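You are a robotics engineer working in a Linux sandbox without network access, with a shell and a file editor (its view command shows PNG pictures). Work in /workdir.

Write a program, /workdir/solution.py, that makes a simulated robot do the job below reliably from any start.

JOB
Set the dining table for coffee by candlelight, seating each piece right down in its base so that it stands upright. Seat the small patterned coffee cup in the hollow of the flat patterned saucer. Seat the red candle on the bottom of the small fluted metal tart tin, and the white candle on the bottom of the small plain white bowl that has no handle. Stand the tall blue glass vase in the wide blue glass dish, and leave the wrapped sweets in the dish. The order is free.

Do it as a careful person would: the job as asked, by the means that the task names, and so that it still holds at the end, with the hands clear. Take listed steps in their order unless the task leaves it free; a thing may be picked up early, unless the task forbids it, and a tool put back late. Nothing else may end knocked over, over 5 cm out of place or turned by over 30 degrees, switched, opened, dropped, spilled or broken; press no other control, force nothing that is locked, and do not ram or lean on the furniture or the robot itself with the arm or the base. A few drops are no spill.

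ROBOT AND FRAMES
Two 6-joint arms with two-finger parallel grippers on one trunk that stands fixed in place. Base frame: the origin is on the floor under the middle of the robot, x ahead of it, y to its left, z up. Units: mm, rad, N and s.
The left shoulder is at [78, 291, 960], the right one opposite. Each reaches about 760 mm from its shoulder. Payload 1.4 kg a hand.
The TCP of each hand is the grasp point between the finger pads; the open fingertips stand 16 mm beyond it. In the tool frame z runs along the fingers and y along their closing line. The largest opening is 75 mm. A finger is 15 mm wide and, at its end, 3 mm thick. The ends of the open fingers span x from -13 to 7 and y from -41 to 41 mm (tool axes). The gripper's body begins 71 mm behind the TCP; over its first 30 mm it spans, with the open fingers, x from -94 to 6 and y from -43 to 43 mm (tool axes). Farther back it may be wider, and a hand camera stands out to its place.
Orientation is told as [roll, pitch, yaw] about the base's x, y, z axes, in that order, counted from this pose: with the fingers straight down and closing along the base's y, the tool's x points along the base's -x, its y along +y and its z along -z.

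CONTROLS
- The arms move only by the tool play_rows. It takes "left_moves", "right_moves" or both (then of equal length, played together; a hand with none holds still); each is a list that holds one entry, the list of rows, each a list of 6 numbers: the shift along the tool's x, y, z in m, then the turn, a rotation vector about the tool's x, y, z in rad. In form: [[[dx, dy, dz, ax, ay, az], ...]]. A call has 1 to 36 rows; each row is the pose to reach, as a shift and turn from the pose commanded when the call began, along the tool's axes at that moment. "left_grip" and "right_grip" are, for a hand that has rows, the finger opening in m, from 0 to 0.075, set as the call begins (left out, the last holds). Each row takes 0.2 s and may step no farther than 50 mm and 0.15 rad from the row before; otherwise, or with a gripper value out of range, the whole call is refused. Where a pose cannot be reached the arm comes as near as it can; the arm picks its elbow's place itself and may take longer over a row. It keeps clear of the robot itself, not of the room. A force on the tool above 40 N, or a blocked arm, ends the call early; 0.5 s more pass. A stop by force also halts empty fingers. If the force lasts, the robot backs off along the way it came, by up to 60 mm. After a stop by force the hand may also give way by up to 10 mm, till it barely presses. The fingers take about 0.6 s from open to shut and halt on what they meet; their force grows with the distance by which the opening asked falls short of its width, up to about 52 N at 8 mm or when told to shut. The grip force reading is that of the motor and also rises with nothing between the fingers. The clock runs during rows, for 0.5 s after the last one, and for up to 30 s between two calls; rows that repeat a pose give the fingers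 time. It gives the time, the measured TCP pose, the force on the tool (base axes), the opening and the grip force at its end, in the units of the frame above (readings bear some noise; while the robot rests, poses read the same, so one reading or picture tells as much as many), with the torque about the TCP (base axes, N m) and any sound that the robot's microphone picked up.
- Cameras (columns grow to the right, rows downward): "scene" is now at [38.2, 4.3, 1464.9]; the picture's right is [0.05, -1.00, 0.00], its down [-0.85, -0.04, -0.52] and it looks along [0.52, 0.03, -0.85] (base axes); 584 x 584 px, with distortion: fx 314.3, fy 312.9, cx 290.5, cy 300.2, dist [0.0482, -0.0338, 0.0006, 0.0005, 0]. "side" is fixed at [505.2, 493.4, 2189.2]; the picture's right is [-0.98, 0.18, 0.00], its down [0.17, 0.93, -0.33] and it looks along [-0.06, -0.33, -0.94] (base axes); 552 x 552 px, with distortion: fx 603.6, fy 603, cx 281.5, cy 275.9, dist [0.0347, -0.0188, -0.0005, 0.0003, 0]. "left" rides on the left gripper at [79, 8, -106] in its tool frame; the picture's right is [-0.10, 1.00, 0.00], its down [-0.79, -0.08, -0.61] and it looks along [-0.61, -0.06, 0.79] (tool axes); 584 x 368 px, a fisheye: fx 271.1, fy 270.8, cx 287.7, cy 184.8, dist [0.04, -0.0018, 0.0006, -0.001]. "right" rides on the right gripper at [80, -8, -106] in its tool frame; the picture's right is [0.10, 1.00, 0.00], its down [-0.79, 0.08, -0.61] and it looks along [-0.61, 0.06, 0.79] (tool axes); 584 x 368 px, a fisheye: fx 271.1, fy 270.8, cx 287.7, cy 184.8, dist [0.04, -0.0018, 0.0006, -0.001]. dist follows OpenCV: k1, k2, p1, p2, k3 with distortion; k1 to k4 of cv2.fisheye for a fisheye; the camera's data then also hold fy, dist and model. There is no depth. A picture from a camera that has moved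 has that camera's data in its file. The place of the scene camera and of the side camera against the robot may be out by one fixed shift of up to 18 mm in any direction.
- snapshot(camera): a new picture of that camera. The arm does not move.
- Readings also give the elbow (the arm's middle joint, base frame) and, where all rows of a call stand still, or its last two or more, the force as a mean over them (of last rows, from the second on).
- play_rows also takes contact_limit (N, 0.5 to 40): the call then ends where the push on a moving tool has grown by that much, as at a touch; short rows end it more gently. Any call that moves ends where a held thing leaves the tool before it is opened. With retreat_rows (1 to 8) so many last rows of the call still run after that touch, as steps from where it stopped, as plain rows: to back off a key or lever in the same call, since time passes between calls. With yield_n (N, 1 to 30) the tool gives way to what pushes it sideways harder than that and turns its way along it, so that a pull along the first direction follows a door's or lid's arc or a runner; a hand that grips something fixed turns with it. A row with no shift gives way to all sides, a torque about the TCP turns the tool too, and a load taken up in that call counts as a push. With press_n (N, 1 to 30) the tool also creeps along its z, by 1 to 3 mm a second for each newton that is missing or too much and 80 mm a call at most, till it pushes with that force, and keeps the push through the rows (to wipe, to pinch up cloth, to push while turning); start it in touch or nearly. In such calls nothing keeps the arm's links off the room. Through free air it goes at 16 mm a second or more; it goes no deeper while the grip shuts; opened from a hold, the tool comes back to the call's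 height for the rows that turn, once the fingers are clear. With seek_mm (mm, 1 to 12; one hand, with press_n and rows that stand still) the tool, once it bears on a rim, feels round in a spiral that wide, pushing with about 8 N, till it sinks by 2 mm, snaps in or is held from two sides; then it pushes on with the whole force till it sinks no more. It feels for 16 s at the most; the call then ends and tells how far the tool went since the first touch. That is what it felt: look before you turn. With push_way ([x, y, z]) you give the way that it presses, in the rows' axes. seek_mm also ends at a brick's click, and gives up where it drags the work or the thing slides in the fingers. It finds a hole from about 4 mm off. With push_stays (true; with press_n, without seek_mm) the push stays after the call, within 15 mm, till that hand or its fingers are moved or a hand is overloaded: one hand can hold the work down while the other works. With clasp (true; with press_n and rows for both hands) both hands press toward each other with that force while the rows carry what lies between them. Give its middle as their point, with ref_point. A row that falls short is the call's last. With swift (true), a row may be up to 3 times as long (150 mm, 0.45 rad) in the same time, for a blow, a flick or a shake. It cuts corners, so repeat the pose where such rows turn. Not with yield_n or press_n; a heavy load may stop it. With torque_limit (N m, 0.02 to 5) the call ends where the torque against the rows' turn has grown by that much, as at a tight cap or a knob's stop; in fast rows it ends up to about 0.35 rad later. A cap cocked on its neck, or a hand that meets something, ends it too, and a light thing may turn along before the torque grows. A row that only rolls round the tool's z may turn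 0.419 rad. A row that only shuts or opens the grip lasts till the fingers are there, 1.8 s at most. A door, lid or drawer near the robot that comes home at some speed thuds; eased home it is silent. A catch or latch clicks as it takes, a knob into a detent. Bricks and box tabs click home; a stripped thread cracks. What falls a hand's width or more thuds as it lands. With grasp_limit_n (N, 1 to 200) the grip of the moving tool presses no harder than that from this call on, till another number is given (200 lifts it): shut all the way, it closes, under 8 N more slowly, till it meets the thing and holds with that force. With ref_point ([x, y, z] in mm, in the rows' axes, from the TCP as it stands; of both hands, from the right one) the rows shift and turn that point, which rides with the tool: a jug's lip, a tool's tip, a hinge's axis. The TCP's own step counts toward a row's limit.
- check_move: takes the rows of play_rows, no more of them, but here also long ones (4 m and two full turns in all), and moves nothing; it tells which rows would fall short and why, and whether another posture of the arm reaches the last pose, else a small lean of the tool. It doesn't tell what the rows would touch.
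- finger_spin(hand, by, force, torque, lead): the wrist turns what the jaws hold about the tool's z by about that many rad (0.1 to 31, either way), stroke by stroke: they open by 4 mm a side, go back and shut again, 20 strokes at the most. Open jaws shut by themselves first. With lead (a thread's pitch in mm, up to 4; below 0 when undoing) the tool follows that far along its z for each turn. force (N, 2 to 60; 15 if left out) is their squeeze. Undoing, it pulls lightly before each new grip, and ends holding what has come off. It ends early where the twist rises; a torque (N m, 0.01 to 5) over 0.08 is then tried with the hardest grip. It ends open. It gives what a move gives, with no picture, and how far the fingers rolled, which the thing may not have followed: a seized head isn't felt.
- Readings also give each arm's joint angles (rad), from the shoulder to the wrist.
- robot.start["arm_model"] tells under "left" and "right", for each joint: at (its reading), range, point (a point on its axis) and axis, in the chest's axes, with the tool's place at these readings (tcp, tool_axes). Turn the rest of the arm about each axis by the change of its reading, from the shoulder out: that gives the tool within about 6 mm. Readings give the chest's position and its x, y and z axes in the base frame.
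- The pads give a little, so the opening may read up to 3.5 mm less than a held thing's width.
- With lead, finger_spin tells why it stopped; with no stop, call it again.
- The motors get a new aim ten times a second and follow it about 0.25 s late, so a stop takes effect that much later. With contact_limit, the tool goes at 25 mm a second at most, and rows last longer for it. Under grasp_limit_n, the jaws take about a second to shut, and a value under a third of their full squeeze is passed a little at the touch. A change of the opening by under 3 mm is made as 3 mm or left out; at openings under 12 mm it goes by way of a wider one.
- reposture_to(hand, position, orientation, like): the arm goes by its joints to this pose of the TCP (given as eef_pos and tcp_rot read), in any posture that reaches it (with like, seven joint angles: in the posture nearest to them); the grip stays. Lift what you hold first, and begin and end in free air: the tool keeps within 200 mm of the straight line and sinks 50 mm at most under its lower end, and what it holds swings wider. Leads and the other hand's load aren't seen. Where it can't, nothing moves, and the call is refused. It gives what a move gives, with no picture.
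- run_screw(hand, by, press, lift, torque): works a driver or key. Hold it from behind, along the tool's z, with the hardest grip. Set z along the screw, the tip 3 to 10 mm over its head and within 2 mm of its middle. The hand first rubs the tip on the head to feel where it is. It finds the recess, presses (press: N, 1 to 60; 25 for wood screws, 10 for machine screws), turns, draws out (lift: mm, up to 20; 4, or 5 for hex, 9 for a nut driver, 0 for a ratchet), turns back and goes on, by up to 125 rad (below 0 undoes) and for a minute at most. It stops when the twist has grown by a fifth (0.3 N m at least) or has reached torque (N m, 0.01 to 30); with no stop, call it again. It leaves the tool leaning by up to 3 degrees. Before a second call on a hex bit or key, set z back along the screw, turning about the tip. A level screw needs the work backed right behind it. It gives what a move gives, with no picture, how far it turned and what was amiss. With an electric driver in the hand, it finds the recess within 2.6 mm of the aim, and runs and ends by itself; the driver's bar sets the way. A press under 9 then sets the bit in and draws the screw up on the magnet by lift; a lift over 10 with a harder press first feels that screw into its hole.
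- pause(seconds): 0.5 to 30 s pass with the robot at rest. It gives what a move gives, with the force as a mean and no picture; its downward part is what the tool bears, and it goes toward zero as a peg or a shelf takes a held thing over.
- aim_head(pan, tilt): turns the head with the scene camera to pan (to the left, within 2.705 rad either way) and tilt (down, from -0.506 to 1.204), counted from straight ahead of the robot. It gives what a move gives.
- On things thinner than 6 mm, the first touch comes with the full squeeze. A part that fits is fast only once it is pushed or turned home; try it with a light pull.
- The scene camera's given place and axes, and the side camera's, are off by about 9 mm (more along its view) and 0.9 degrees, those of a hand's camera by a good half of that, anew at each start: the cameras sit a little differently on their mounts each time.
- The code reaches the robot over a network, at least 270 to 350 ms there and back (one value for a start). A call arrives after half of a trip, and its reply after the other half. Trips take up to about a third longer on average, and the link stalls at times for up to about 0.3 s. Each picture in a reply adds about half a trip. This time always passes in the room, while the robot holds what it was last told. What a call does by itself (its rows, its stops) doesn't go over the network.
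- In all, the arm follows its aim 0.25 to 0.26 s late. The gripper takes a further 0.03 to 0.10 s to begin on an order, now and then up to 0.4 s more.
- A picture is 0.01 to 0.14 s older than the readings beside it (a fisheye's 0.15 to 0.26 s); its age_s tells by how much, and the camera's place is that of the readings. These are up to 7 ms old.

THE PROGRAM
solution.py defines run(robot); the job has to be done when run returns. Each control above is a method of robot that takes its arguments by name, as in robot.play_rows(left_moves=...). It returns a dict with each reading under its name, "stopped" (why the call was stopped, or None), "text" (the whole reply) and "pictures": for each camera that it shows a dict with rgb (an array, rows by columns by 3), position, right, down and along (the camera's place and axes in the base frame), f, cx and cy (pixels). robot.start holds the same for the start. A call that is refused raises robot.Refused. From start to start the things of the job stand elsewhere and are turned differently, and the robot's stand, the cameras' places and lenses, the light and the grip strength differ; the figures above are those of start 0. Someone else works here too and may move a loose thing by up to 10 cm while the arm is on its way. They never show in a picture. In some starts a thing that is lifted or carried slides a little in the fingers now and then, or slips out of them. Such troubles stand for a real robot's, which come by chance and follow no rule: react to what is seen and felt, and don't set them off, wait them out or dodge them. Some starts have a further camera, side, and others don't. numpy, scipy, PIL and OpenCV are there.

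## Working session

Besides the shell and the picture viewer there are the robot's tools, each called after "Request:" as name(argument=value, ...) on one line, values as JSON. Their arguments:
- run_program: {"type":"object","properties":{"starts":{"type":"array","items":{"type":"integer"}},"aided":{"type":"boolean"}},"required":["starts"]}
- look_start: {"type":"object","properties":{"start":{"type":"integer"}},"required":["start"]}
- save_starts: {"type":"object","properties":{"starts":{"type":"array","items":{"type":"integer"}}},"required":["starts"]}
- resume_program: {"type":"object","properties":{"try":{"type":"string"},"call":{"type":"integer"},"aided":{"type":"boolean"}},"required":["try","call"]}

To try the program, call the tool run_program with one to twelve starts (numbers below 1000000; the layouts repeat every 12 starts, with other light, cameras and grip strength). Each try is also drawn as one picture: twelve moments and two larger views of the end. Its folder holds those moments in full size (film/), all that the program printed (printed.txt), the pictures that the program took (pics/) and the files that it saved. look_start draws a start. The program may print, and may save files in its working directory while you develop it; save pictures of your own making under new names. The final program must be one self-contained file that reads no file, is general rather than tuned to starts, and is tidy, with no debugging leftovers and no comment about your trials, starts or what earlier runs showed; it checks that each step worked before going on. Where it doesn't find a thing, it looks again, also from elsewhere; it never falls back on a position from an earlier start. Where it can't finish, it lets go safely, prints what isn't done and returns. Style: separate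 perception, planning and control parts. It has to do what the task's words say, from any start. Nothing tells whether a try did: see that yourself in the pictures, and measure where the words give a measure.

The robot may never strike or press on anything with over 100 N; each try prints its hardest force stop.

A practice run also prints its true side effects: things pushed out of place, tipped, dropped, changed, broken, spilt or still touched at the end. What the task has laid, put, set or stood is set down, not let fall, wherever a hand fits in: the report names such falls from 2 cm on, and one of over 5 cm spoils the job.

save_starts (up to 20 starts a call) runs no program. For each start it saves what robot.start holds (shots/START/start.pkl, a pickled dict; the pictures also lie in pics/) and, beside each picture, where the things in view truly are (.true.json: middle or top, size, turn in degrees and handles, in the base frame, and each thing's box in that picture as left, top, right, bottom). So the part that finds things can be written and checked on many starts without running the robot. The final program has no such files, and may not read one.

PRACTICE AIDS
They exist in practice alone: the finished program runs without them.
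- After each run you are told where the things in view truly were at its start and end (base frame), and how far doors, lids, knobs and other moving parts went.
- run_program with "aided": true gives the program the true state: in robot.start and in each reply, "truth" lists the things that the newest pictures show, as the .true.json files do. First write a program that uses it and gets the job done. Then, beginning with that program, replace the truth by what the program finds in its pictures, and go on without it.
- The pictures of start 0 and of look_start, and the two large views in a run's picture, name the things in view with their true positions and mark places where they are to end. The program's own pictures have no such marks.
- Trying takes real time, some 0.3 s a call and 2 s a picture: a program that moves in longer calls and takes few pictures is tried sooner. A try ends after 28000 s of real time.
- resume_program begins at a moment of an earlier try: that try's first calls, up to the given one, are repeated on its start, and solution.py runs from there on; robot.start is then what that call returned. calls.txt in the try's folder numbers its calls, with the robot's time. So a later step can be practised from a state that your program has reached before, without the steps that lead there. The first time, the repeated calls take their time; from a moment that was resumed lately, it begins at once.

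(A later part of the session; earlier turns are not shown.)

```bash
cd /workdir; cat src/c_survey.py src/d_lookout.py
```

```text
# ======================================================================================
# Perception: all pictures together
# ======================================================================================

ARM_ERRORS = [0.04] * 6 + [0.02] * 3 + [3.0] * 3        # joint offsets, sag under gravity, shift of the shoulder
ARM_WOBBLE = np.array([1.5, 1.5, 2, 4, 4, 4]) / 1000    # what these leave unexplained in one posture
SCENE_ERRORS = [12.0] * 3 + [0.015] * 3
SCENE_WOBBLE = np.array([0.3] * 3 + [0.0005] * 3)
ON_TABLE = (60, 60, 0.3, 0.003, 0.003, 0.003)           # how free a thing is to differ from its first pose
NUDGED = (3, 3, 0.3, 0.003, 0.003, 0.003)
SET_DOWN = (5, 5, 2, 0.06, 0.06, 0.06)
FALLEN = (15, 15, 6, 0.15, 0.15, 0.15)


class Unknown:
    """Numbers that the survey adjusts; sigma tells how far from zero they are likely to be."""

    def __init__(self, sigma):
        self.sigma = np.array(sigma, float)
        self.value = np.zeros(len(self.sigma))


class Mark:
    """A thing for as long as it stays put."""

    def __init__(self, name, pose, freedom):
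        self.name, self.first, self.drift = name, pose, Unknown(freedom)
        self.rough = False          # whether it was seen from too far to tell how it lies
        self.confirmed = False      # whether it has shown beyond doubt
        self.misses = 0             # in how many pictures in a row it should have shown and did not
        self.votes = 0.0            # what its pictures say on where its handle or its wick is

    @property
    def pose(self):
        return self.first.moved(self.drift.value, SHAPES[self.name].middle)


class TrueArm:
    """An arm as it truly is, which is some degrees from how its motors read."""

    def __init__(self, side, chain):
        self.side, self.chain = side, chain
        self.errors = Unknown(ARM_ERRORS)
        self.mount = None           # the camera's place and axes in tool axes
        self.last_shot = None

    def offset_rates(self, q):
        """How the joint offsets and the sag terms add to the joint angles."""
        tcp, _, points, axes = self.chain.forward(q)
        weight = (points[..., 4:5, :] + tcp[..., None, :]) / 2
        levers = (np.cross(weight - points, -UP) * axes).sum(-1) / 400
        return np.concatenate([np.eye(6) + 0 * levers[..., None], levers[..., None] * np.eye(6)[:, 1:4]], -1)

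    def offsets(self, q):
        offsets = self.offset_rates(q) @ self.errors.value[:9]
        if self.last_shot is not None:
            nearness = np.exp(-np.square((q - self.last_shot.q) / 0.4).sum(-1, keepdims=True))
            offsets = offsets + nearness * self.last_shot.wobble.value
        return offsets

    def pose(self, q):
        """The true TCP, tool axes and joint places for read joint angles."""
        tcp, frame, points, _ = self.chain.forward(q + self.offsets(q))
        return tcp + self.errors.value[9:], frame, points

    def reading_for(self, tcp, frame, seed=None):
        """The joint angles to be read with the tool truly at these poses, and whether they exist."""
        true, met = self.chain.inverse(tcp - self.errors.value[9:], frame, seed)
        q = true - self.offsets(true)
        return true - self.offsets(q), met


class Shot:
    """One picture in the survey: what it shows and where its camera was."""

    def __init__(self, errors, wobble):
        self.errors, self.wobble, self.sightings = errors, Unknown(wobble), []


class SceneShot(Shot):
    def __init__(self, errors, picture, looseness):
        super().__init__(errors, looseness * SCENE_WOBBLE)
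        self.eye, self.frame = picture.eye, picture.frame

    def camera(self):
        """The camera's place and axes, and how they shift and turn with errors and wobble."""
        error = self.errors.value + self.wobble.value
        return self.eye + error[:3], turn(error[3:]) @ self.frame, np.hstack([np.eye(6), np.eye(6)])


class HandShot(Shot):
    def __init__(self, arm, q, looseness):
        super().__init__(arm.errors, looseness * ARM_WOBBLE)
        self.arm, self.q, self.offset_rates = arm, q, arm.offset_rates(q)

    def camera(self):
        true = self.q + self.offset_rates @ self.errors.value[:9] + self.wobble.value
        tcp, frame, points, axes = self.arm.chain.forward(true)
        eye = tcp + frame @ self.arm.mount[0]
        rates = np.c_[np.cross(axes, eye - points), axes].T
        rates = np.hstack([rates @ self.offset_rates, np.eye(6, 3), rates])
        return eye + self.errors.value[9:], frame @ self.arm.mount[1], rates


def softened(fit):
    """A fit's normal equations, allowing for errors in the shapes that no picture averages out."""
    damping = np.linalg.inv(np.eye(6) + fit.normal @ spread_of(0.3, 0.3, 0.015))
    normal = damping @ fit.normal
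    return (normal + normal.T) / 2, damping @ fit.pull


def view_rates(mark, eye, rates):
    """How a mark shifts and turns against a camera with the shot's errors, its wobble and the mark's drift."""
    lever = np.eye(6)
    lever[:3, 3:] = -skew(mark.pose.at(SHAPES[mark.name].middle) - eye)
    return np.hstack([-lever @ rates, np.eye(6)])


class Sighting:
    """A mark as one picture shows it, kept in the camera's axes."""

    def __init__(self, mark, fit, picture):
        normal, pull = softened(fit)
        root = np.linalg.cholesky(normal + np.linalg.inv(spread_of(300, 300, 3)))
        self.mark, self.seen = mark, fit.pose.within(picture.eye, picture.frame)
        self.root, self.target = root.T @ turned_twice(picture.frame), np.linalg.solve(root, pull)

    def miss(self, eye, frame):
        """The disagreement with the survey, in units of this sighting's own uncertainty."""
        step = self.mark.pose.within(eye, frame).step_from(self.seen, SHAPES[self.mark.name].middle)
        return self.root @ step - self.target


class Survey:
    """Adjusts the places of the things and the errors of arms and cameras to all sightings."""

    def __init__(self):
        self.scene_errors = Unknown(SCENE_ERRORS)
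        self.marks, self.shots = {}, []
        self._columns, self._covariance = {}, None

    @property
    def things(self):
        return {name: mark.pose for name, mark in self.marks.items()}

    def place(self, name, pose, freedom=ON_TABLE):
        self.marks[name] = Mark(name, pose, freedom)
        return self.marks[name]

    def all_marks(self):
        """The marks of now and of earlier."""
        return [*self.marks.values(), *(sighting.mark for shot in self.shots for sighting in shot.sightings)]

    def _columns_of(self, shot, mark):
        return np.concatenate([self._columns[unknown] for unknown in (shot.errors, shot.wobble, mark.drift)])

    def solve(self, rounds=4):
        unknowns = [unknown for shot in self.shots for unknown in (shot.errors, shot.wobble)]
        unknowns = list(dict.fromkeys(unknowns + [mark.drift for mark in self.all_marks()]))
        ends = np.cumsum([len(unknown.sigma) for unknown in unknowns])
        self._columns = dict(zip(unknowns, np.split(np.arange(ends[-1]), ends[:-1])))
        stiffness = np.concatenate([unknown.sigma for unknown in unknowns]) ** -2
        for leniency in 12 * 6.0 ** np.arange(rounds)[::-1]:
            values = np.concatenate([unknown.value for unknown in unknowns])
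            normal, pull = np.diag(stiffness), -stiffness * values
            for shot in self.shots:
                eye, frame, rates = shot.camera()
                for sighting in shot.sightings:
                    miss = sighting.miss(eye, frame)
                    rows = sighting.root @ turned_twice(frame.T) @ view_rates(sighting.mark, eye, rates)
                    weight = 1 / (1 + miss @ miss / (leniency if shot is self.shots[-1] else 12))
                    columns = self._columns_of(shot, sighting.mark)
                    normal[np.ix_(columns, columns)] += weight * rows.T @ rows
                    pull[columns] -= weight * rows.T @ miss
            self._covariance = np.linalg.inv(normal)
            values = values + self._covariance @ pull
            for unknown, columns in self._columns.items():
                unknown.value = values[columns]

    def spread(self, shot, mark):
        """Covariance of a mark's shift and turn against the camera of a shot."""
        eye, _, rates = shot.camera()
        rates, columns = view_rates(mark, eye, rates), self._columns_of(shot, mark)
        return rates @ self._covariance[np.ix_(columns, columns)] @ rates.T

    def doubt(self, shot, mark):
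        """How far from its expected place a mark may well show in a shot, across the line of sight."""
        way = unit(mark.pose.at(SHAPES[mark.name].middle) - shot.camera()[0])
        across = np.eye(3) - np.outer(way, way)
        return float(np.sqrt(np.linalg.eigvalsh(across @ self.spread(shot, mark)[:3, :3] @ across).max()))


# ======================================================================================
# Perception: looking
# ======================================================================================

SLIDES = range(-8, 33, 4)                                       # how a held piece may shift down its own axis
SWINGS = [0.14 * step for step in range(-5, 6) if step]         # and turn round the closing line
HEAD_AHEAD = (0.0, 0.9)                                         # pan and tilt
HANDLE_ANGLES = np.radians(np.arange(0, 360, 5))
TABLE_TOP = np.array([640, 0, TABLE + 20]), (260, 620)          # middle and half size of where things may stand
RIGHTABLE = {"red candle", "white candle", "cup"}
SURE = {"saucer": 0.28, "white candle": 0.33, "vase": 0.33, "cup": 0.42, "tin": 0.42, "red candle": 0.45,
        "bowl": 0.47, "dish": 0.5}                              # the outline score that leaves no doubt
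VAGUE = 7.0                                                     # a thing's place in a view is in doubt from here on
LIKELY = 0.75                                                   # the share of it that will do where a thing is expected


class Held:
    """A piece in the fingers, with its pose in tool axes.

    The first picture only tells how the piece looks as it was taken; what counts is a clear change from that.
    """

    def __init__(self, name, pose):
        self.name, self.pose = name, pose
        self._taken, self._look, self._first_share = pose, None, 0.0

    @property
    def slide(self):
        """How far the piece has slid down in the fingers."""
        return (self._taken.foot - self.pose.foot) @ self.pose.axis

    def _fit(self, picture, guess, others):
        along = np.r_[guess.axis, 0, 0, 0]
        return track(picture, self.name, guess, others, spread_of(1.5, 1.5, 0.02) + 100 * np.outer(along, along), 8)

    def _search(self, picture, tcp, frame, others, swings):
        """The best fit among all the poses that the piece may have slid and swung to."""
        leads = []
        for slide, swing in product(SLIDES, swings):
            pose = Pose(self._look.at(-slide), self._look.axis).carried(tcp, frame @ turn([0, swing, 0]))
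            outline = Outline(picture, self.name, pose, others)
            if len(outline) >= 12:
                leads.append((outline.match_map(picture, 6).max(), pose))
        leads.sort(key=lambda lead: -lead[0])
        return max((self._fit(picture, pose, others) for _, pose in leads[:3]), key=score_of, default=None)

    def observe(self, picture, tcp, frame, others):
        """Follow the piece in a picture of the hand's own camera."""
        picture = picture.clearest_for(self.name)
        fit = self._fit(picture, (self._look or self.pose).carried(tcp, frame), others)
        if fit is None or fit.share < 0.65 * self._first_share:
            return
        if self._look is None:
            self._look = fit.pose.within(tcp, frame) if fit.score > SURE[self.name] else self.pose
            self._first_share = fit.share
            return
        slid = self._search(picture, tcp, frame, others, [0])
        fit = slid if score_of(slid) > fit.score + 0.07 else fit
        if fit.score < 0.42 and self.name != "vase":
            swung = self._search(picture, tcp, frame, others, SWINGS)
            fit = swung if score_of(swung) > fit.score + 0.15 else fit
        look, middle = fit.pose.within(tcp, frame), SHAPES[self.name].middle
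        change = look.step_from(self._look, middle)
        slide = change[:3] @ self.pose.axis
        if fit.score > 0.45 and abs(change[4]) > 0.1:
            self.pose, self._look = self.pose.moved(change, middle), look
        elif fit.score > 0.45 and not -4 < slide < 6:
            self.pose, self._look = Pose(self.pose.at(slide), self.pose.axis), look


class Lookout:
    """Takes pictures and keeps the survey up to date with them."""

    def __init__(self, robot, arms):
        self.robot, self.arms, self.survey = robot, arms, Survey()
        self.dropped = set()        # the pieces that may not be standing
        self.overview = None
        self._head_turned = False
        self._given_mounts, self._finger_fits = {}, {side: [] for side in arms}
        for side, arm in arms.items():
            camera = Picture(robot.start["pictures"][side])
            tcp, frame, _, _ = arm.chain.forward(arm.q)
            arm.true.mount = self._given_mounts[side] = (camera.eye - tcp) @ frame, frame.T @ camera.frame

    @property
    def handle(self):
        """The direction of the cup's handle, or None."""
        cup = self.survey.marks.get("cup")
        if cup is None or np.isscalar(cup.votes):
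            return None
        return HANDLE_ANGLES[ndimage.gaussian_filter1d(cup.votes, 1, mode="wrap").argmax()]

    def aim_head(self, pan, tilt):
        self.robot.aim_head(pan=pan, tilt=tilt)
        self._head_turned = (pan, tilt) != HEAD_AHEAD

    def look(self, camera, *wanted):
        """Take a picture; wanted things are searched for if they are not where they were. Returns what it shows."""
        picture = Picture(self.robot.snapshot(camera=camera)["pictures"][camera])
        shot = self._scene_shot(picture) if camera == "scene" else self._hand_shot(picture, self.arms[camera])
        self.survey.shots.append(shot)
        self._adjust(picture, shot, rounds=1)
        self._block_arms(picture, camera)
        if camera != "scene" and (held := self.arms[camera].held):
            held.observe(picture, *self._tool_behind(picture, self.arms[camera]), self._others(picture, held.name))
        self._follow_marks(picture, shot)
        missing = [name for name in wanted if self._is_missing(picture, shot, name)]
        self._find(picture, shot, missing)
        seen = {sighting.mark.name for sighting in shot.sightings}
        for name, mark in list(self.survey.marks.items()):
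            mark.misses = 0 if name in seen else mark.misses + (name in missing)
            if mark.misses >= 2:
                del self.survey.marks[name]
        for name in seen & self.survey.marks.keys():
            self._vote(picture, self.survey.marks[name])
        if camera == "scene":
            self.overview = picture
        elif shot.sightings:
            self.arms[camera].true.last_shot = shot
        return seen

    def note_dropped(self, name, place):
        """A piece is to be looked for below this place, and it may not be standing."""
        self.survey.place(name, Pose(np.r_[place[:2], TABLE])).rough = True
        self.dropped.update(RIGHTABLE & {name})

    def calibrated(self, side):
        errors = self.arms[side].true.errors
        return sum(len(shot.sightings) for shot in self.survey.shots if shot.errors is errors) >= 4

    def is_bare(self, foot, radius):
        """Whether the last scene picture shows nothing but cloth around this place."""
        points = foot + np.vstack([share * radius * heading(np.arange(25) / 4) for share in (0.3, 0.6, 1.0)])
        pixels = self.overview.project(points)
        seen = self.overview.shows(pixels) & unhidden(self.overview, points, self.survey.things)
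        colours = self.overview.sample(pixels)[seen] / self.overview.cloth
        foreign = (colours.min(1) < 0.6 * colours.max(1)) | (colours.max(1) < 0.4)
        return seen.mean() > 0.6 and foreign.sum() <= 1

    def _scene_shot(self, picture):
        return SceneShot(self.survey.scene_errors, picture, 15 if self._head_turned else 1)

    def _hand_shot(self, picture, arm):
        eye, axes = self._given_mounts[arm.side]
        frame = picture.frame @ axes.T
        arm.read_pose(picture.eye - frame @ eye, frame)
        if arm.held is None and len(self._finger_fits[arm.side]) < 4:
            self._calibrate_mount(picture, arm)
        return HandShot(arm.true, arm.q, 4 if arm.friction.weight > HEAVY else 1)

    def _calibrate_mount(self, picture, arm):
        picture.eye, picture.frame = self._given_mounts[arm.side]
        quality = fit_fingers(picture, arm.width)
        if quality > 0.25:
            fits = self._finger_fits[arm.side]
            fits.append((picture.eye, picture.frame))
            arm.true.mount = np.median([eye for eye, _ in fits], 0), orthonormal(np.median([f for _, f in fits], 0))

    def _adjust(self, picture, shot, rounds=4):
        self.survey.solve(rounds)
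        picture.eye, picture.frame, _ = shot.camera()

    def _block_arms(self, picture, camera):
        for side, arm in self.arms.items():
            if side == camera:
                block_gripper(picture, *self._tool_behind(picture, arm), arm.width)
            else:
                picture.block_spheres(*arm_spheres(side, arm.width, *arm.true.pose(arm.q)))

    @staticmethod
    def _tool_behind(picture, arm):
        """The TCP and tool axes of the hand whose camera took the picture."""
        frame = picture.frame @ arm.true.mount[1].T
        return picture.eye - frame @ arm.true.mount[0], frame

    def _tool_in(self, picture, arm):
        tcp, frame, _ = arm.true.pose(arm.q)
        own = np.linalg.norm(picture.eye - tcp - frame @ arm.true.mount[0]) < 50
        return self._tool_behind(picture, arm) if own else (tcp, frame)

    def _others(self, picture, name):
        """The poses of all things but one, those in the hands included."""
        things = self.survey.things
        for arm in self.arms.values():
            if arm.held:
                things[arm.held.name] = arm.held.pose.carried(*self._tool_in(picture, arm))
        things.pop(name, None)
        return things

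    def _follow_marks(self, picture, shot):
        """Sight the marks where they are expected, and renew those that are off.

        Of those whose place in the picture is in doubt, only the plainest is taken at a time.
        """
        for _ in range(6):
            doubts = {mark: self.survey.doubt(shot, mark) for mark in self.survey.marks.values() if not mark.rough}
            fits = {mark: fit for mark in doubts if (fit := self._track(picture, shot, mark, doubts[mark]))}
            vague = sorted((mark for mark in fits if doubts[mark] > VAGUE), key=lambda m: fits[m].score / SURE[m.name])
            shot.sightings = [Sighting(mark, fit, picture) for mark, fit in fits.items() if mark not in vague[:-1]]
            feet = {mark: picture.project(mark.pose.foot) for mark in fits}
            self._adjust(picture, shot)
            if not vague and all(np.linalg.norm(picture.project(m.pose.foot) - feet[m]) < 4 for m in fits):
                break
        for sighting in list(shot.sightings):
            mark, sure = sighting.mark, fits[sighting.mark].score > SURE[sighting.mark.name]
            if np.linalg.norm(sighting.miss(picture.eye, picture.frame)) < 5:
                mark.confirmed |= sure
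            elif sure and fits[mark].share > 0.45:
                sighting.mark = self._mark(mark.name, sighting.seen.carried(picture.eye, picture.frame))
                sighting.mark.confirmed = True
                self._adjust(picture, shot)
            else:
                shot.sightings.remove(sighting)

    def _mark(self, name, pose):
        """Note a thing that has shown at a new place: on the table, in its base, or fallen over."""
        if pose.fallen:
            return self.survey.place(name, pose, FALLEN)
        base = self.survey.things.get(BASE_OF.get(name))
        if base and gap(pose.foot, base.foot) < 0.6 * SHAPES[BASE_OF[name]].radius:
            return self.survey.place(name, Pose(np.r_[pose.foot[:2], seat_in(BASE_OF[name], base).foot[2]]), SET_DOWN)
        return self.survey.place(name, Pose(np.r_[pose.foot[:2], TABLE]))

    def _track(self, picture, shot, mark, doubt):
        name, others = mark.name, self._others(picture, mark.name)
        reach = int(np.clip(3 * doubt / picture.mm_per_pixel(mark.pose.at(SHAPES[name].middle)) + 3, 4, 80))
        spread = self.survey.spread(shot, mark) + spread_of(1.5, 1.5, 0.015)
        view = picture.clearest_for(name)
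        fit = track(view, name, mark.pose, others, spread, reach)
        if score_of(fit) < LIKELY * SURE[name] or fit.share < 0.3:
            return None
        return fit if doubt < VAGUE or view is not picture or looks_like(picture, name, fit.pose, others) else None

    def _is_missing(self, picture, shot, name):
        """Whether a thing is unknown, or should show plainly and does not."""
        if any(arm.held and arm.held.name == name for arm in self.arms.values()):
            return False
        mark = self.survey.marks.get(name)
        return mark is None or (all(sighting.mark is not mark for sighting in shot.sightings)
                                and Outline(picture, name, mark.pose, self._others(picture, name)).share > 0.4)

    def _find(self, picture, shot, names):
        """Search for these things and give each the place that suits it best."""
        places, scores = [], {}
        for name in names:
            others = {other: pose for other, pose in self._others(picture, name).items() if other not in names}
            mark = self.survey.marks.get(name)
            area = (mark.pose.at(SHAPES[name].middle), (130, 130)) if mark else TABLE_TOP
            if name in self.dropped:
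                fits = search_dropped(picture, name, others, *area)
            else:
                fits = search(picture, name, Pose(TABLE * UP), others, *area, spread_of(15, 6, 0.03))
            if base := others.get(BASE_OF.get(name)):
                seated = track(picture, name, seat_in(BASE_OF[name], base), others, np.diag(np.square(SET_DOWN)), 6)
                fits += [seated] if seated and seated.score > 1.15 * SURE[name] else []
            for fit in sorted(fits, key=lambda fit: fit.score):
                if fit.score > SURE[name]:
                    same = [i for i, foot in enumerate(places) if gap(foot, fit.pose.foot) < 40]
                    places += [] if same else [fit.pose.foot]
                    scores[name, same[0] if same else len(places) - 1] = fit
        table = [[scores[name, i].score if (name, i) in scores else 0 for i in range(len(places))] for name in names]
        if places:
            for row, i in zip(*linear_sum_assignment(table, maximize=True)):
                if fit := scores.get((names[row], i)):
                    mark = self._mark(names[row], fit.pose)
                    mark.rough = mark.name in self.dropped and picture.mm_per_pixel(fit.pose.foot) > 1
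                    shot.sightings.append(Sighting(mark, fit, picture))
            self._adjust(picture, shot)

    def _vote(self, picture, mark):
        """Gather what an outline doesn't tell: where the cup's handle is, and which end of a fallen candle its top."""
        pose, weight = mark.pose, picture.mm_per_pixel(mark.pose.foot) ** -0.5
        if mark.name == "cup":
            mark.votes = mark.votes + weight * handle_evidence(picture, pose, HANDLE_ANGLES)
        elif SHAPES[mark.name] is CANDLE and pose.fallen and not mark.rough:
            mark.votes += weight * wick_evidence(picture, mark.name, pose, self._others(picture, mark.name))
            if mark.votes < 0:
                self.survey.place(mark.name, Pose(pose.at(CANDLE.height), -pose.axis), FALLEN).votes = -mark.votes
```

```bash
cd /workdir; cat src/e_plan.py
```

```text
# ======================================================================================
# Planning
# ======================================================================================

@dataclass(frozen=True)
class Grip:
    """How a piece is taken and let go. A stand-off is (up, back) from the grasp."""
    holds: tuple                # the arguments of grasp_at, the handiest first
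    stand_offs: tuple           # where the hand stops to look on its way in; it leaves the same way
    width: float                # what the opening reads with the piece held
    weight: float
    force: float
    release: float              # the opening that lets go
    aim: float                  # how well the piece is centred before it goes down
    tolerance: float            # how far off centre it may end


def holds_from_above(height):
    """Holds at that height; the more the fingers slant, the nearer their tips they pinch, and the higher they stay."""
    slants = ((22, 0), (14, 0), (6, 0), (30, 2), (36, 4), (42, 5), (46, 5), (50, 6), (53, 7), (56, 7), (59, 7), (62, 7))
    return tuple((slant, max(height, slant - 21.5), short) for slant, short in slants)


def holds_for_righting(name):
    """Further holds for a fallen piece: from which it can be stood up with the hand turned round, or laid anew."""
    shape = SHAPES[name]
    return tuple((sign * slant, shape.height - 9 if slant < 70 else shape.middle, sign * 7)
                 for slant in (40, 48, 56, 75, 90, 105, 120, 135) for sign in (-1, 1))


FROM_ABOVE, FROM_THE_SIDE = ((80, 35), (44, 8)), ((25, 190), (20, 120), (10, 60))
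GRIPS = {
    "vase": Grip(((85, 163), (80, 158), (90, 168), (73, 158), (95, 172)), FROM_THE_SIDE,
                 width=45, weight=6, force=45, release=WIDE_OPEN, aim=4, tolerance=18),
    "red candle": Grip(holds_from_above(34), FROM_ABOVE,
                       width=38, weight=0.6, force=25, release=51, aim=1.4, tolerance=5),
    "white candle": Grip(holds_from_above(30), FROM_ABOVE,
                         width=38, weight=0.6, force=25, release=51, aim=1.4, tolerance=5),
    "cup": Grip(holds_from_above(37), FROM_ABOVE,
                width=53.5, weight=0.9, force=22, release=WIDE_OPEN, aim=1.7, tolerance=7),
}
BERTH = 24                      # how wide of all things a hand travels; it also allows for a piece sliding down in it
YAWS = np.radians(np.arange(-180, 180, 10))
CLEAR, GRAZING = 1.5, -3.0      # the least room for the hand at a piece: as a rule, and where there is no choice
EASY_REACH = 752                # from the axis of an arm's first joint
MAP_BELOW = 150                 # a distance map begins this far below the thing's foot


@lru_cache
def distance_map(name):
    """The signed distance from a thing over height and radius, in steps of 1 mm."""
    shape = SHAPES[name]
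    z, r = np.mgrid[-MAP_BELOW:400, 0:330]
    outside = np.interp(z, *np.array(shape.profile).T)
    solid = (z >= 0) & (z <= shape.height) & (r <= outside)
    if shape.seat is not None:
        solid &= (z <= shape.seat) | (r > outside - 3)
    if shape is CANDLE:
        solid |= (z >= 0) & (z <= shape.height + 9) & (r <= 1)
    return ndimage.distance_transform_edt(~solid) - ndimage.distance_transform_edt(solid)


def distance_to(name, pose, points):
    local, table = (points - pose.foot) @ pose.frame, distance_map(name)
    rows = np.clip(local[..., 2] + MAP_BELOW + 0.5, 0, table.shape[0] - 1).astype(int)
    return table[rows, np.minimum(np.hypot(local[..., 0], local[..., 1]) + 0.5, table.shape[1] - 1).astype(int)]


def surface_points(name, pose):
    ring = heading(np.arange(16) * np.pi / 8)
    return np.vstack([ring * r + z * UP for z, r in SHAPES[name].profile]) @ pose.frame.T + pose.foot


def grasp_at(slant, height, short=0):
    """A piece's pose in tool axes: the fingers slant so many degrees, the TCP is so high and so short of its axis."""
    return Pose(np.zeros(3)).within(np.array([-short, 0, height]), tool_frame(0, np.radians(slant)))


def tool_for(grasp, target, yaw, stand_off=(0, 0)):
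    """TCP and tool axes that bring a piece, held as grasp says, to the target; yaw may be an array."""
    across = unit(np.array([0, 1, 0]) - grasp.axis[1] * grasp.axis)
    level = np.array([np.cross(across, grasp.axis), across, grasp.axis])
    frame = target.frame @ turn(np.multiply.outer(yaw, UP)) @ level
    return stood_off(target.foot - frame @ grasp.foot, frame, stand_off), frame


def stood_off(tcp, frame, stand_off):
    up, back = stand_off
    ahead = unit(np.cross(frame[..., 1], UP))
    return tcp + up * np.cross(ahead, frame[..., 1]) - back * ahead


def lift_over(name, base=None):
    """The stand-off at which a piece waits over its place: above the rim, if its base is a narrow one."""
    narrow = base and SHAPES[base].radius < SHAPES[name].radius + 50
    return BERTH + (SHAPES[base].height - SHAPES[base].seat if narrow else 4), 0


def straight(start, end, spacing=10):
    """Poses along the straight way between two tool poses."""
    twist = turn_of(end[1] @ start[1].T)
    length = max(np.linalg.norm(end[0] - start[0]), 250 * np.linalg.norm(twist))
    share = np.linspace(0, 1, 2 + int(length / spacing))[:, None]
    return start[0] + share * (end[0] - start[0]), turn(share * twist) @ start[1]


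def joint_margin(chain, q):
    """How far the joints are from their stops, and the elbow from being stretched."""
    return np.minimum(q - chain.limits[:, 0] - [0, 0, 0.1, 0, 0, 0], chain.limits[:, 1] - q).min(-1)


@dataclass
class Plan:
    """Which hand takes a piece how, and where it puts it: in its base, or at a spot on the way there."""
    name: str
    side: str
    grasp: Pose
    yaw: float
    opening: float
    spot: Pose = None


class Planner:
    """Finds grasps, places and routes that are in reach and clear of the things."""

    def __init__(self, lookout, arms):
        self.lookout, self.survey, self.arms = lookout, lookout.survey, arms

    def room(self, arm, q, opening, things, held=None):
        """For each posture, how far each part of the arm and of what it holds is from the table and the things."""
        tcp, frame, joints = arm.true.pose(q)
        centres, radii = arm_spheres(arm.side, opening, tcp, frame, joints)
        if held:
            points = surface_points(held.name, held.pose)
            centres = np.concatenate([centres, points @ np.swapaxes(frame, -1, -2) + tcp[..., None, :]], -2)
            radii = np.r_[radii, np.zeros(len(points))]
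        room = centres[..., 2] - TABLE
        for name, pose in things.items():
            room = np.minimum(room, distance_to(name, pose, centres))
        cup, handle = self.survey.marks.get("cup"), self.lookout.handle
        if handle is not None and "cup" in things and gap(things["cup"].foot, cup.pose.foot) < 1:
            for swing in (-0.15, 0.15):
                for height in (24, 38):
                    ball = cup.pose.at(height) + 40 * cup.pose.frame @ heading(handle + swing)
                    room = np.minimum(room, np.linalg.norm(centres - ball, axis=-1) - 10)
        return room - radii

    def best_yaw(self, arm, name, grasp, target, opening, lift, least_room):
        """The cost and the yaw of the best way to have a piece at the target; the cost is inf if there is none."""
        bearing = azimuth(target.foot - arm.chain.pivot)
        _, frame = tool_for(grasp, target, bearing + YAWS)
        twist, tilt = np.arccos(np.clip(frame[:, :, 1] @ heading(bearing + np.pi / 2), -1, 1)), frame[:, 2, 1]
        handy = (twist < 2.15) & (np.abs(tilt) < 0.55) & (frame[:, 2, 2] < 0.2)
        if not handy.any() or gap(target.foot, arm.chain.pivot) > EASY_REACH + 50:
            return np.inf, 0.0
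        yaw, cost = bearing + YAWS[handy], (np.square(twist) + 4 * np.square(tilt))[handy]
        poses = [tool_for(grasp, target, yaw, off) for off in (lift, (0, 0), *GRIPS[name].stand_offs)]
        q, met = arm.true.reading_for(*(np.array(part) for part in zip(*poses)))
        margin = np.where(met, joint_margin(arm.chain, q), -1).min(0)
        usable = margin > 0.03
        if not usable.any():
            return np.inf, 0.0
        room = self.room(arm, q[1:, usable], opening, {**self.survey.things, name: target}).min(0)
        cost = (cost[usable] + 2 * np.exp(-margin[usable] / 0.12) + 0.5 * np.exp(-room / 6).sum(-1)
                + np.where(room.min(-1) > least_room, 0, np.inf))
        return cost.min(), yaw[usable][cost.argmin()]

    def seat(self, name):
        """Where a piece is to stand in its base: in the middle, or a little short of it at the end of the reach."""
        middle = seat_in(BASE_OF[name], self.survey.things[BASE_OF[name]]).foot
        way = (middle - self.nearest_arm(middle).chain.pivot) * [1, 1, 0]
        return Pose(middle - unit(way) * np.clip(np.linalg.norm(way) - EASY_REACH, 0, 0.6 * GRIPS[name].tolerance))

    def yaw_to_put(self, arm, target, base):
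        """The yaw with which to set the held piece down, or None."""
        name = arm.held.name
        cost, yaw = self.best_yaw(arm, name, arm.held.pose, target, GRIPS[name].release, lift_over(name, base), GRAZING)
        return yaw if cost < np.inf else None

    def plan(self, name):
        """How to get a piece to its base, or to a spot on the way there; None if there is no way."""
        grip, base, pose = GRIPS[name], BASE_OF[name], self.survey.things[name]
        cramped = pose.fallen or gap(pose.foot, self.survey.things[base].foot) < SHAPES[base].radius
        opening = grip.release if cramped else WIDE_OPEN
        holds = grip.holds + (holds_for_righting(name) if pose.fallen else ())

        def ways(target, opening, lift=lift_over(name), least_room=CLEAR):
            """For each hand and hold that will do there, the cost and the yaw."""
            found = {(side, hold): self.best_yaw(arm, name, grasp_at(*hold), target, opening, lift, least_room)
                     for side, arm in self.arms.items() for hold in holds}
            return {way: best for way, best in found.items() if best[0] < np.inf}

        def cheapest(here, goals):
            """The cost, the way and the spot of the best move to one of the goals."""
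            moves = [(here[way][0] + there[way][0] + onward + 0.25 * min(holds.index(way[1]), 12), way, spot)
                     for onward, spot, there in goals for way in here if way in there]
            return min(moves, key=lambda move: move[0], default=(np.inf, None, None))

        picks = ways(pose, opening, least_room=GRAZING if cramped else CLEAR)
        goals = [(0, None, ways(self.seat(name), grip.release, lift_over(name, base)))]
        for spots in self._stages(name, pose):
            if picks and cheapest(picks, goals)[0] == np.inf:
                stops = [ways(spot, opening) for spot in spots]
                goals = [(cheapest(stop, goals)[0] + 0.1 * rank, spots[rank], stop) for rank, stop in enumerate(stops)]
        cost, way, spot = cheapest(picks, goals)
        return Plan(name, way[0], grasp_at(*way[1]), picks[way][1], opening, spot) if cost < np.inf else None

    def _stages(self, name, pose):
        """Where a piece may be put on the way, counted back from its base: standing, and before that lying."""
        if not pose.fallen:
            return [self.free_spots(name, np.array([500, 0]), 16)]
        spots = self.free_spots(name, self.nearest_arm(pose.foot).chain.pivot, 8)
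        turns = np.radians(np.arange(60, 301, 30))
        return [spots, [lying(name, spot.foot, toward) for spot in spots[:4] for toward in turns]]

    def nearest_arm(self, place):
        return min(self.arms.values(), key=lambda arm: gap(place, arm.chain.pivot))

    def close_views(self, arm, place):
        """Tool poses from which a hand's camera sees a place from near by, from up to three sides."""
        views = []
        for yaw in azimuth(place - arm.chain.pivot) + np.array([0, 0.7, -0.7]):
            frames = np.array([tool_frame(yaw, slant) for slant in np.arange(0, 1.1, 0.15)])
            tcps = stood_off(np.r_[place[:2], TABLE], frames, (110, 35))
            q, met = arm.true.reading_for(tcps, frames)
            room = self.room(arm, q, WIDE_OPEN, self.survey.things).min(-1)
            good = np.flatnonzero(met & (joint_margin(arm.chain, q) > 0.1) & (room > 15))
            views += [(tcps[i], frames[i]) for i in good[:1]]
        return views

    def free_spots(self, name, near, count):
        """Places on bare cloth among the things where a piece could stand, the nearest to near first."""
        shape, things = SHAPES[name], self.survey.things
        table = cv2.convexHull(np.vstack([mark.pose.foot + SHAPES[mark.name].profile[0][1] * heading(np.arange(12) / 2)
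                                          for mark in self.survey.all_marks()])[:, :2].astype(np.float32))
        body = surface_points(name, Pose(np.zeros(3)))
        spots = []
        for foot in sorted((np.array([x, y, TABLE]) for x in range(380, 800, 20) for y in range(-600, 601, 20)),
                           key=lambda foot: gap(foot, near)):
            if (cv2.pointPolygonTest(table, (foot[0], foot[1]), True) > shape.profile[0][1] - 10
                    and all(gap(foot, spot.foot) > 30 for spot in spots)
                    and all(distance_to(other, pose, body + foot).min() > 14
                            and gap(foot, pose.foot) > SHAPES[other].radius + 10
                            for other, pose in things.items() if other != name)
                    and self.lookout.is_bare(foot, shape.radius)):
                spots.append(Pose(foot))
                if len(spots) == count:
                    break
        return spots

    def path(self, arm, start, end, seed):
        """The postures along a straight way, and whether the arm can take them all."""
        q, met = arm.true.reading_for(*straight(start, end), seed)
        return q, met.all() and joint_margin(arm.chain, q[1:]).min() > -0.05 and np.abs(np.diff(q, axis=0)).max() < 0.4

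    def route(self, arm, goal):
        """The shortest clear path to a tool pose, rising and drawing back at either end as need be."""
        start, things = arm.pose, self.survey.things
        end, _ = arm.true.reading_for(*goal)

        def room_at(q):
            return self.room(arm, q, arm.width, things, arm.held).min(-1)

        ends, end_rooms = np.array([start[0], goal[0]]), room_at(np.array([arm.q, end]))

        def tightest(q):
            """The least room on a path, apart from where it draws steadily clear of a tight end."""
            room, tcp = room_at(q), arm.true.pose(q)[0]
            drawing_clear = (end_rooms - 2 + 0.15 * np.linalg.norm(tcp[:, None] - ends, axis=-1)).min(1)
            return np.where(room < drawing_clear, room, np.inf).min()

        def exits(pose, seed):
            found = []
            for up, back in product((0, 25, 55, 100, 170, 250), (0, 60, 130, 220)):
                via = stood_off(*pose, (up, back)), pose[1]
                q, possible = self.path(arm, pose, via, seed)
                if possible or up == back == 0:
                    found.append((via, q, tightest(q), np.hypot(up, back)))
            return found

        pairs = sorted(product(exits(start, arm.q), exits(goal, end)),
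                       key=lambda pair: pair[0][3] + pair[1][3] + np.linalg.norm(pair[0][0][0] - pair[1][0][0]))
        best, best_room = None, 3
        for (first, out, out_room, _), (last, back, back_room, _) in pairs:
            if min(out_room, back_room) > best_room:
                between, possible = self.path(arm, first, last, (out[-1] + back[-1]) / 2)
                between = between if possible else np.linspace(out[-1], back[-1], 2 * len(between))
                room = min(out_room, back_room, tightest(between))
                if room > best_room:
                    best, best_room = np.vstack([arm.q, out[1:], between[1:], back[-2::-1]]), room
                if room >= BERTH:
                    break
        if best is None:
            raise Trouble(f"the {arm.side} hand has no clear route")
        return best
```

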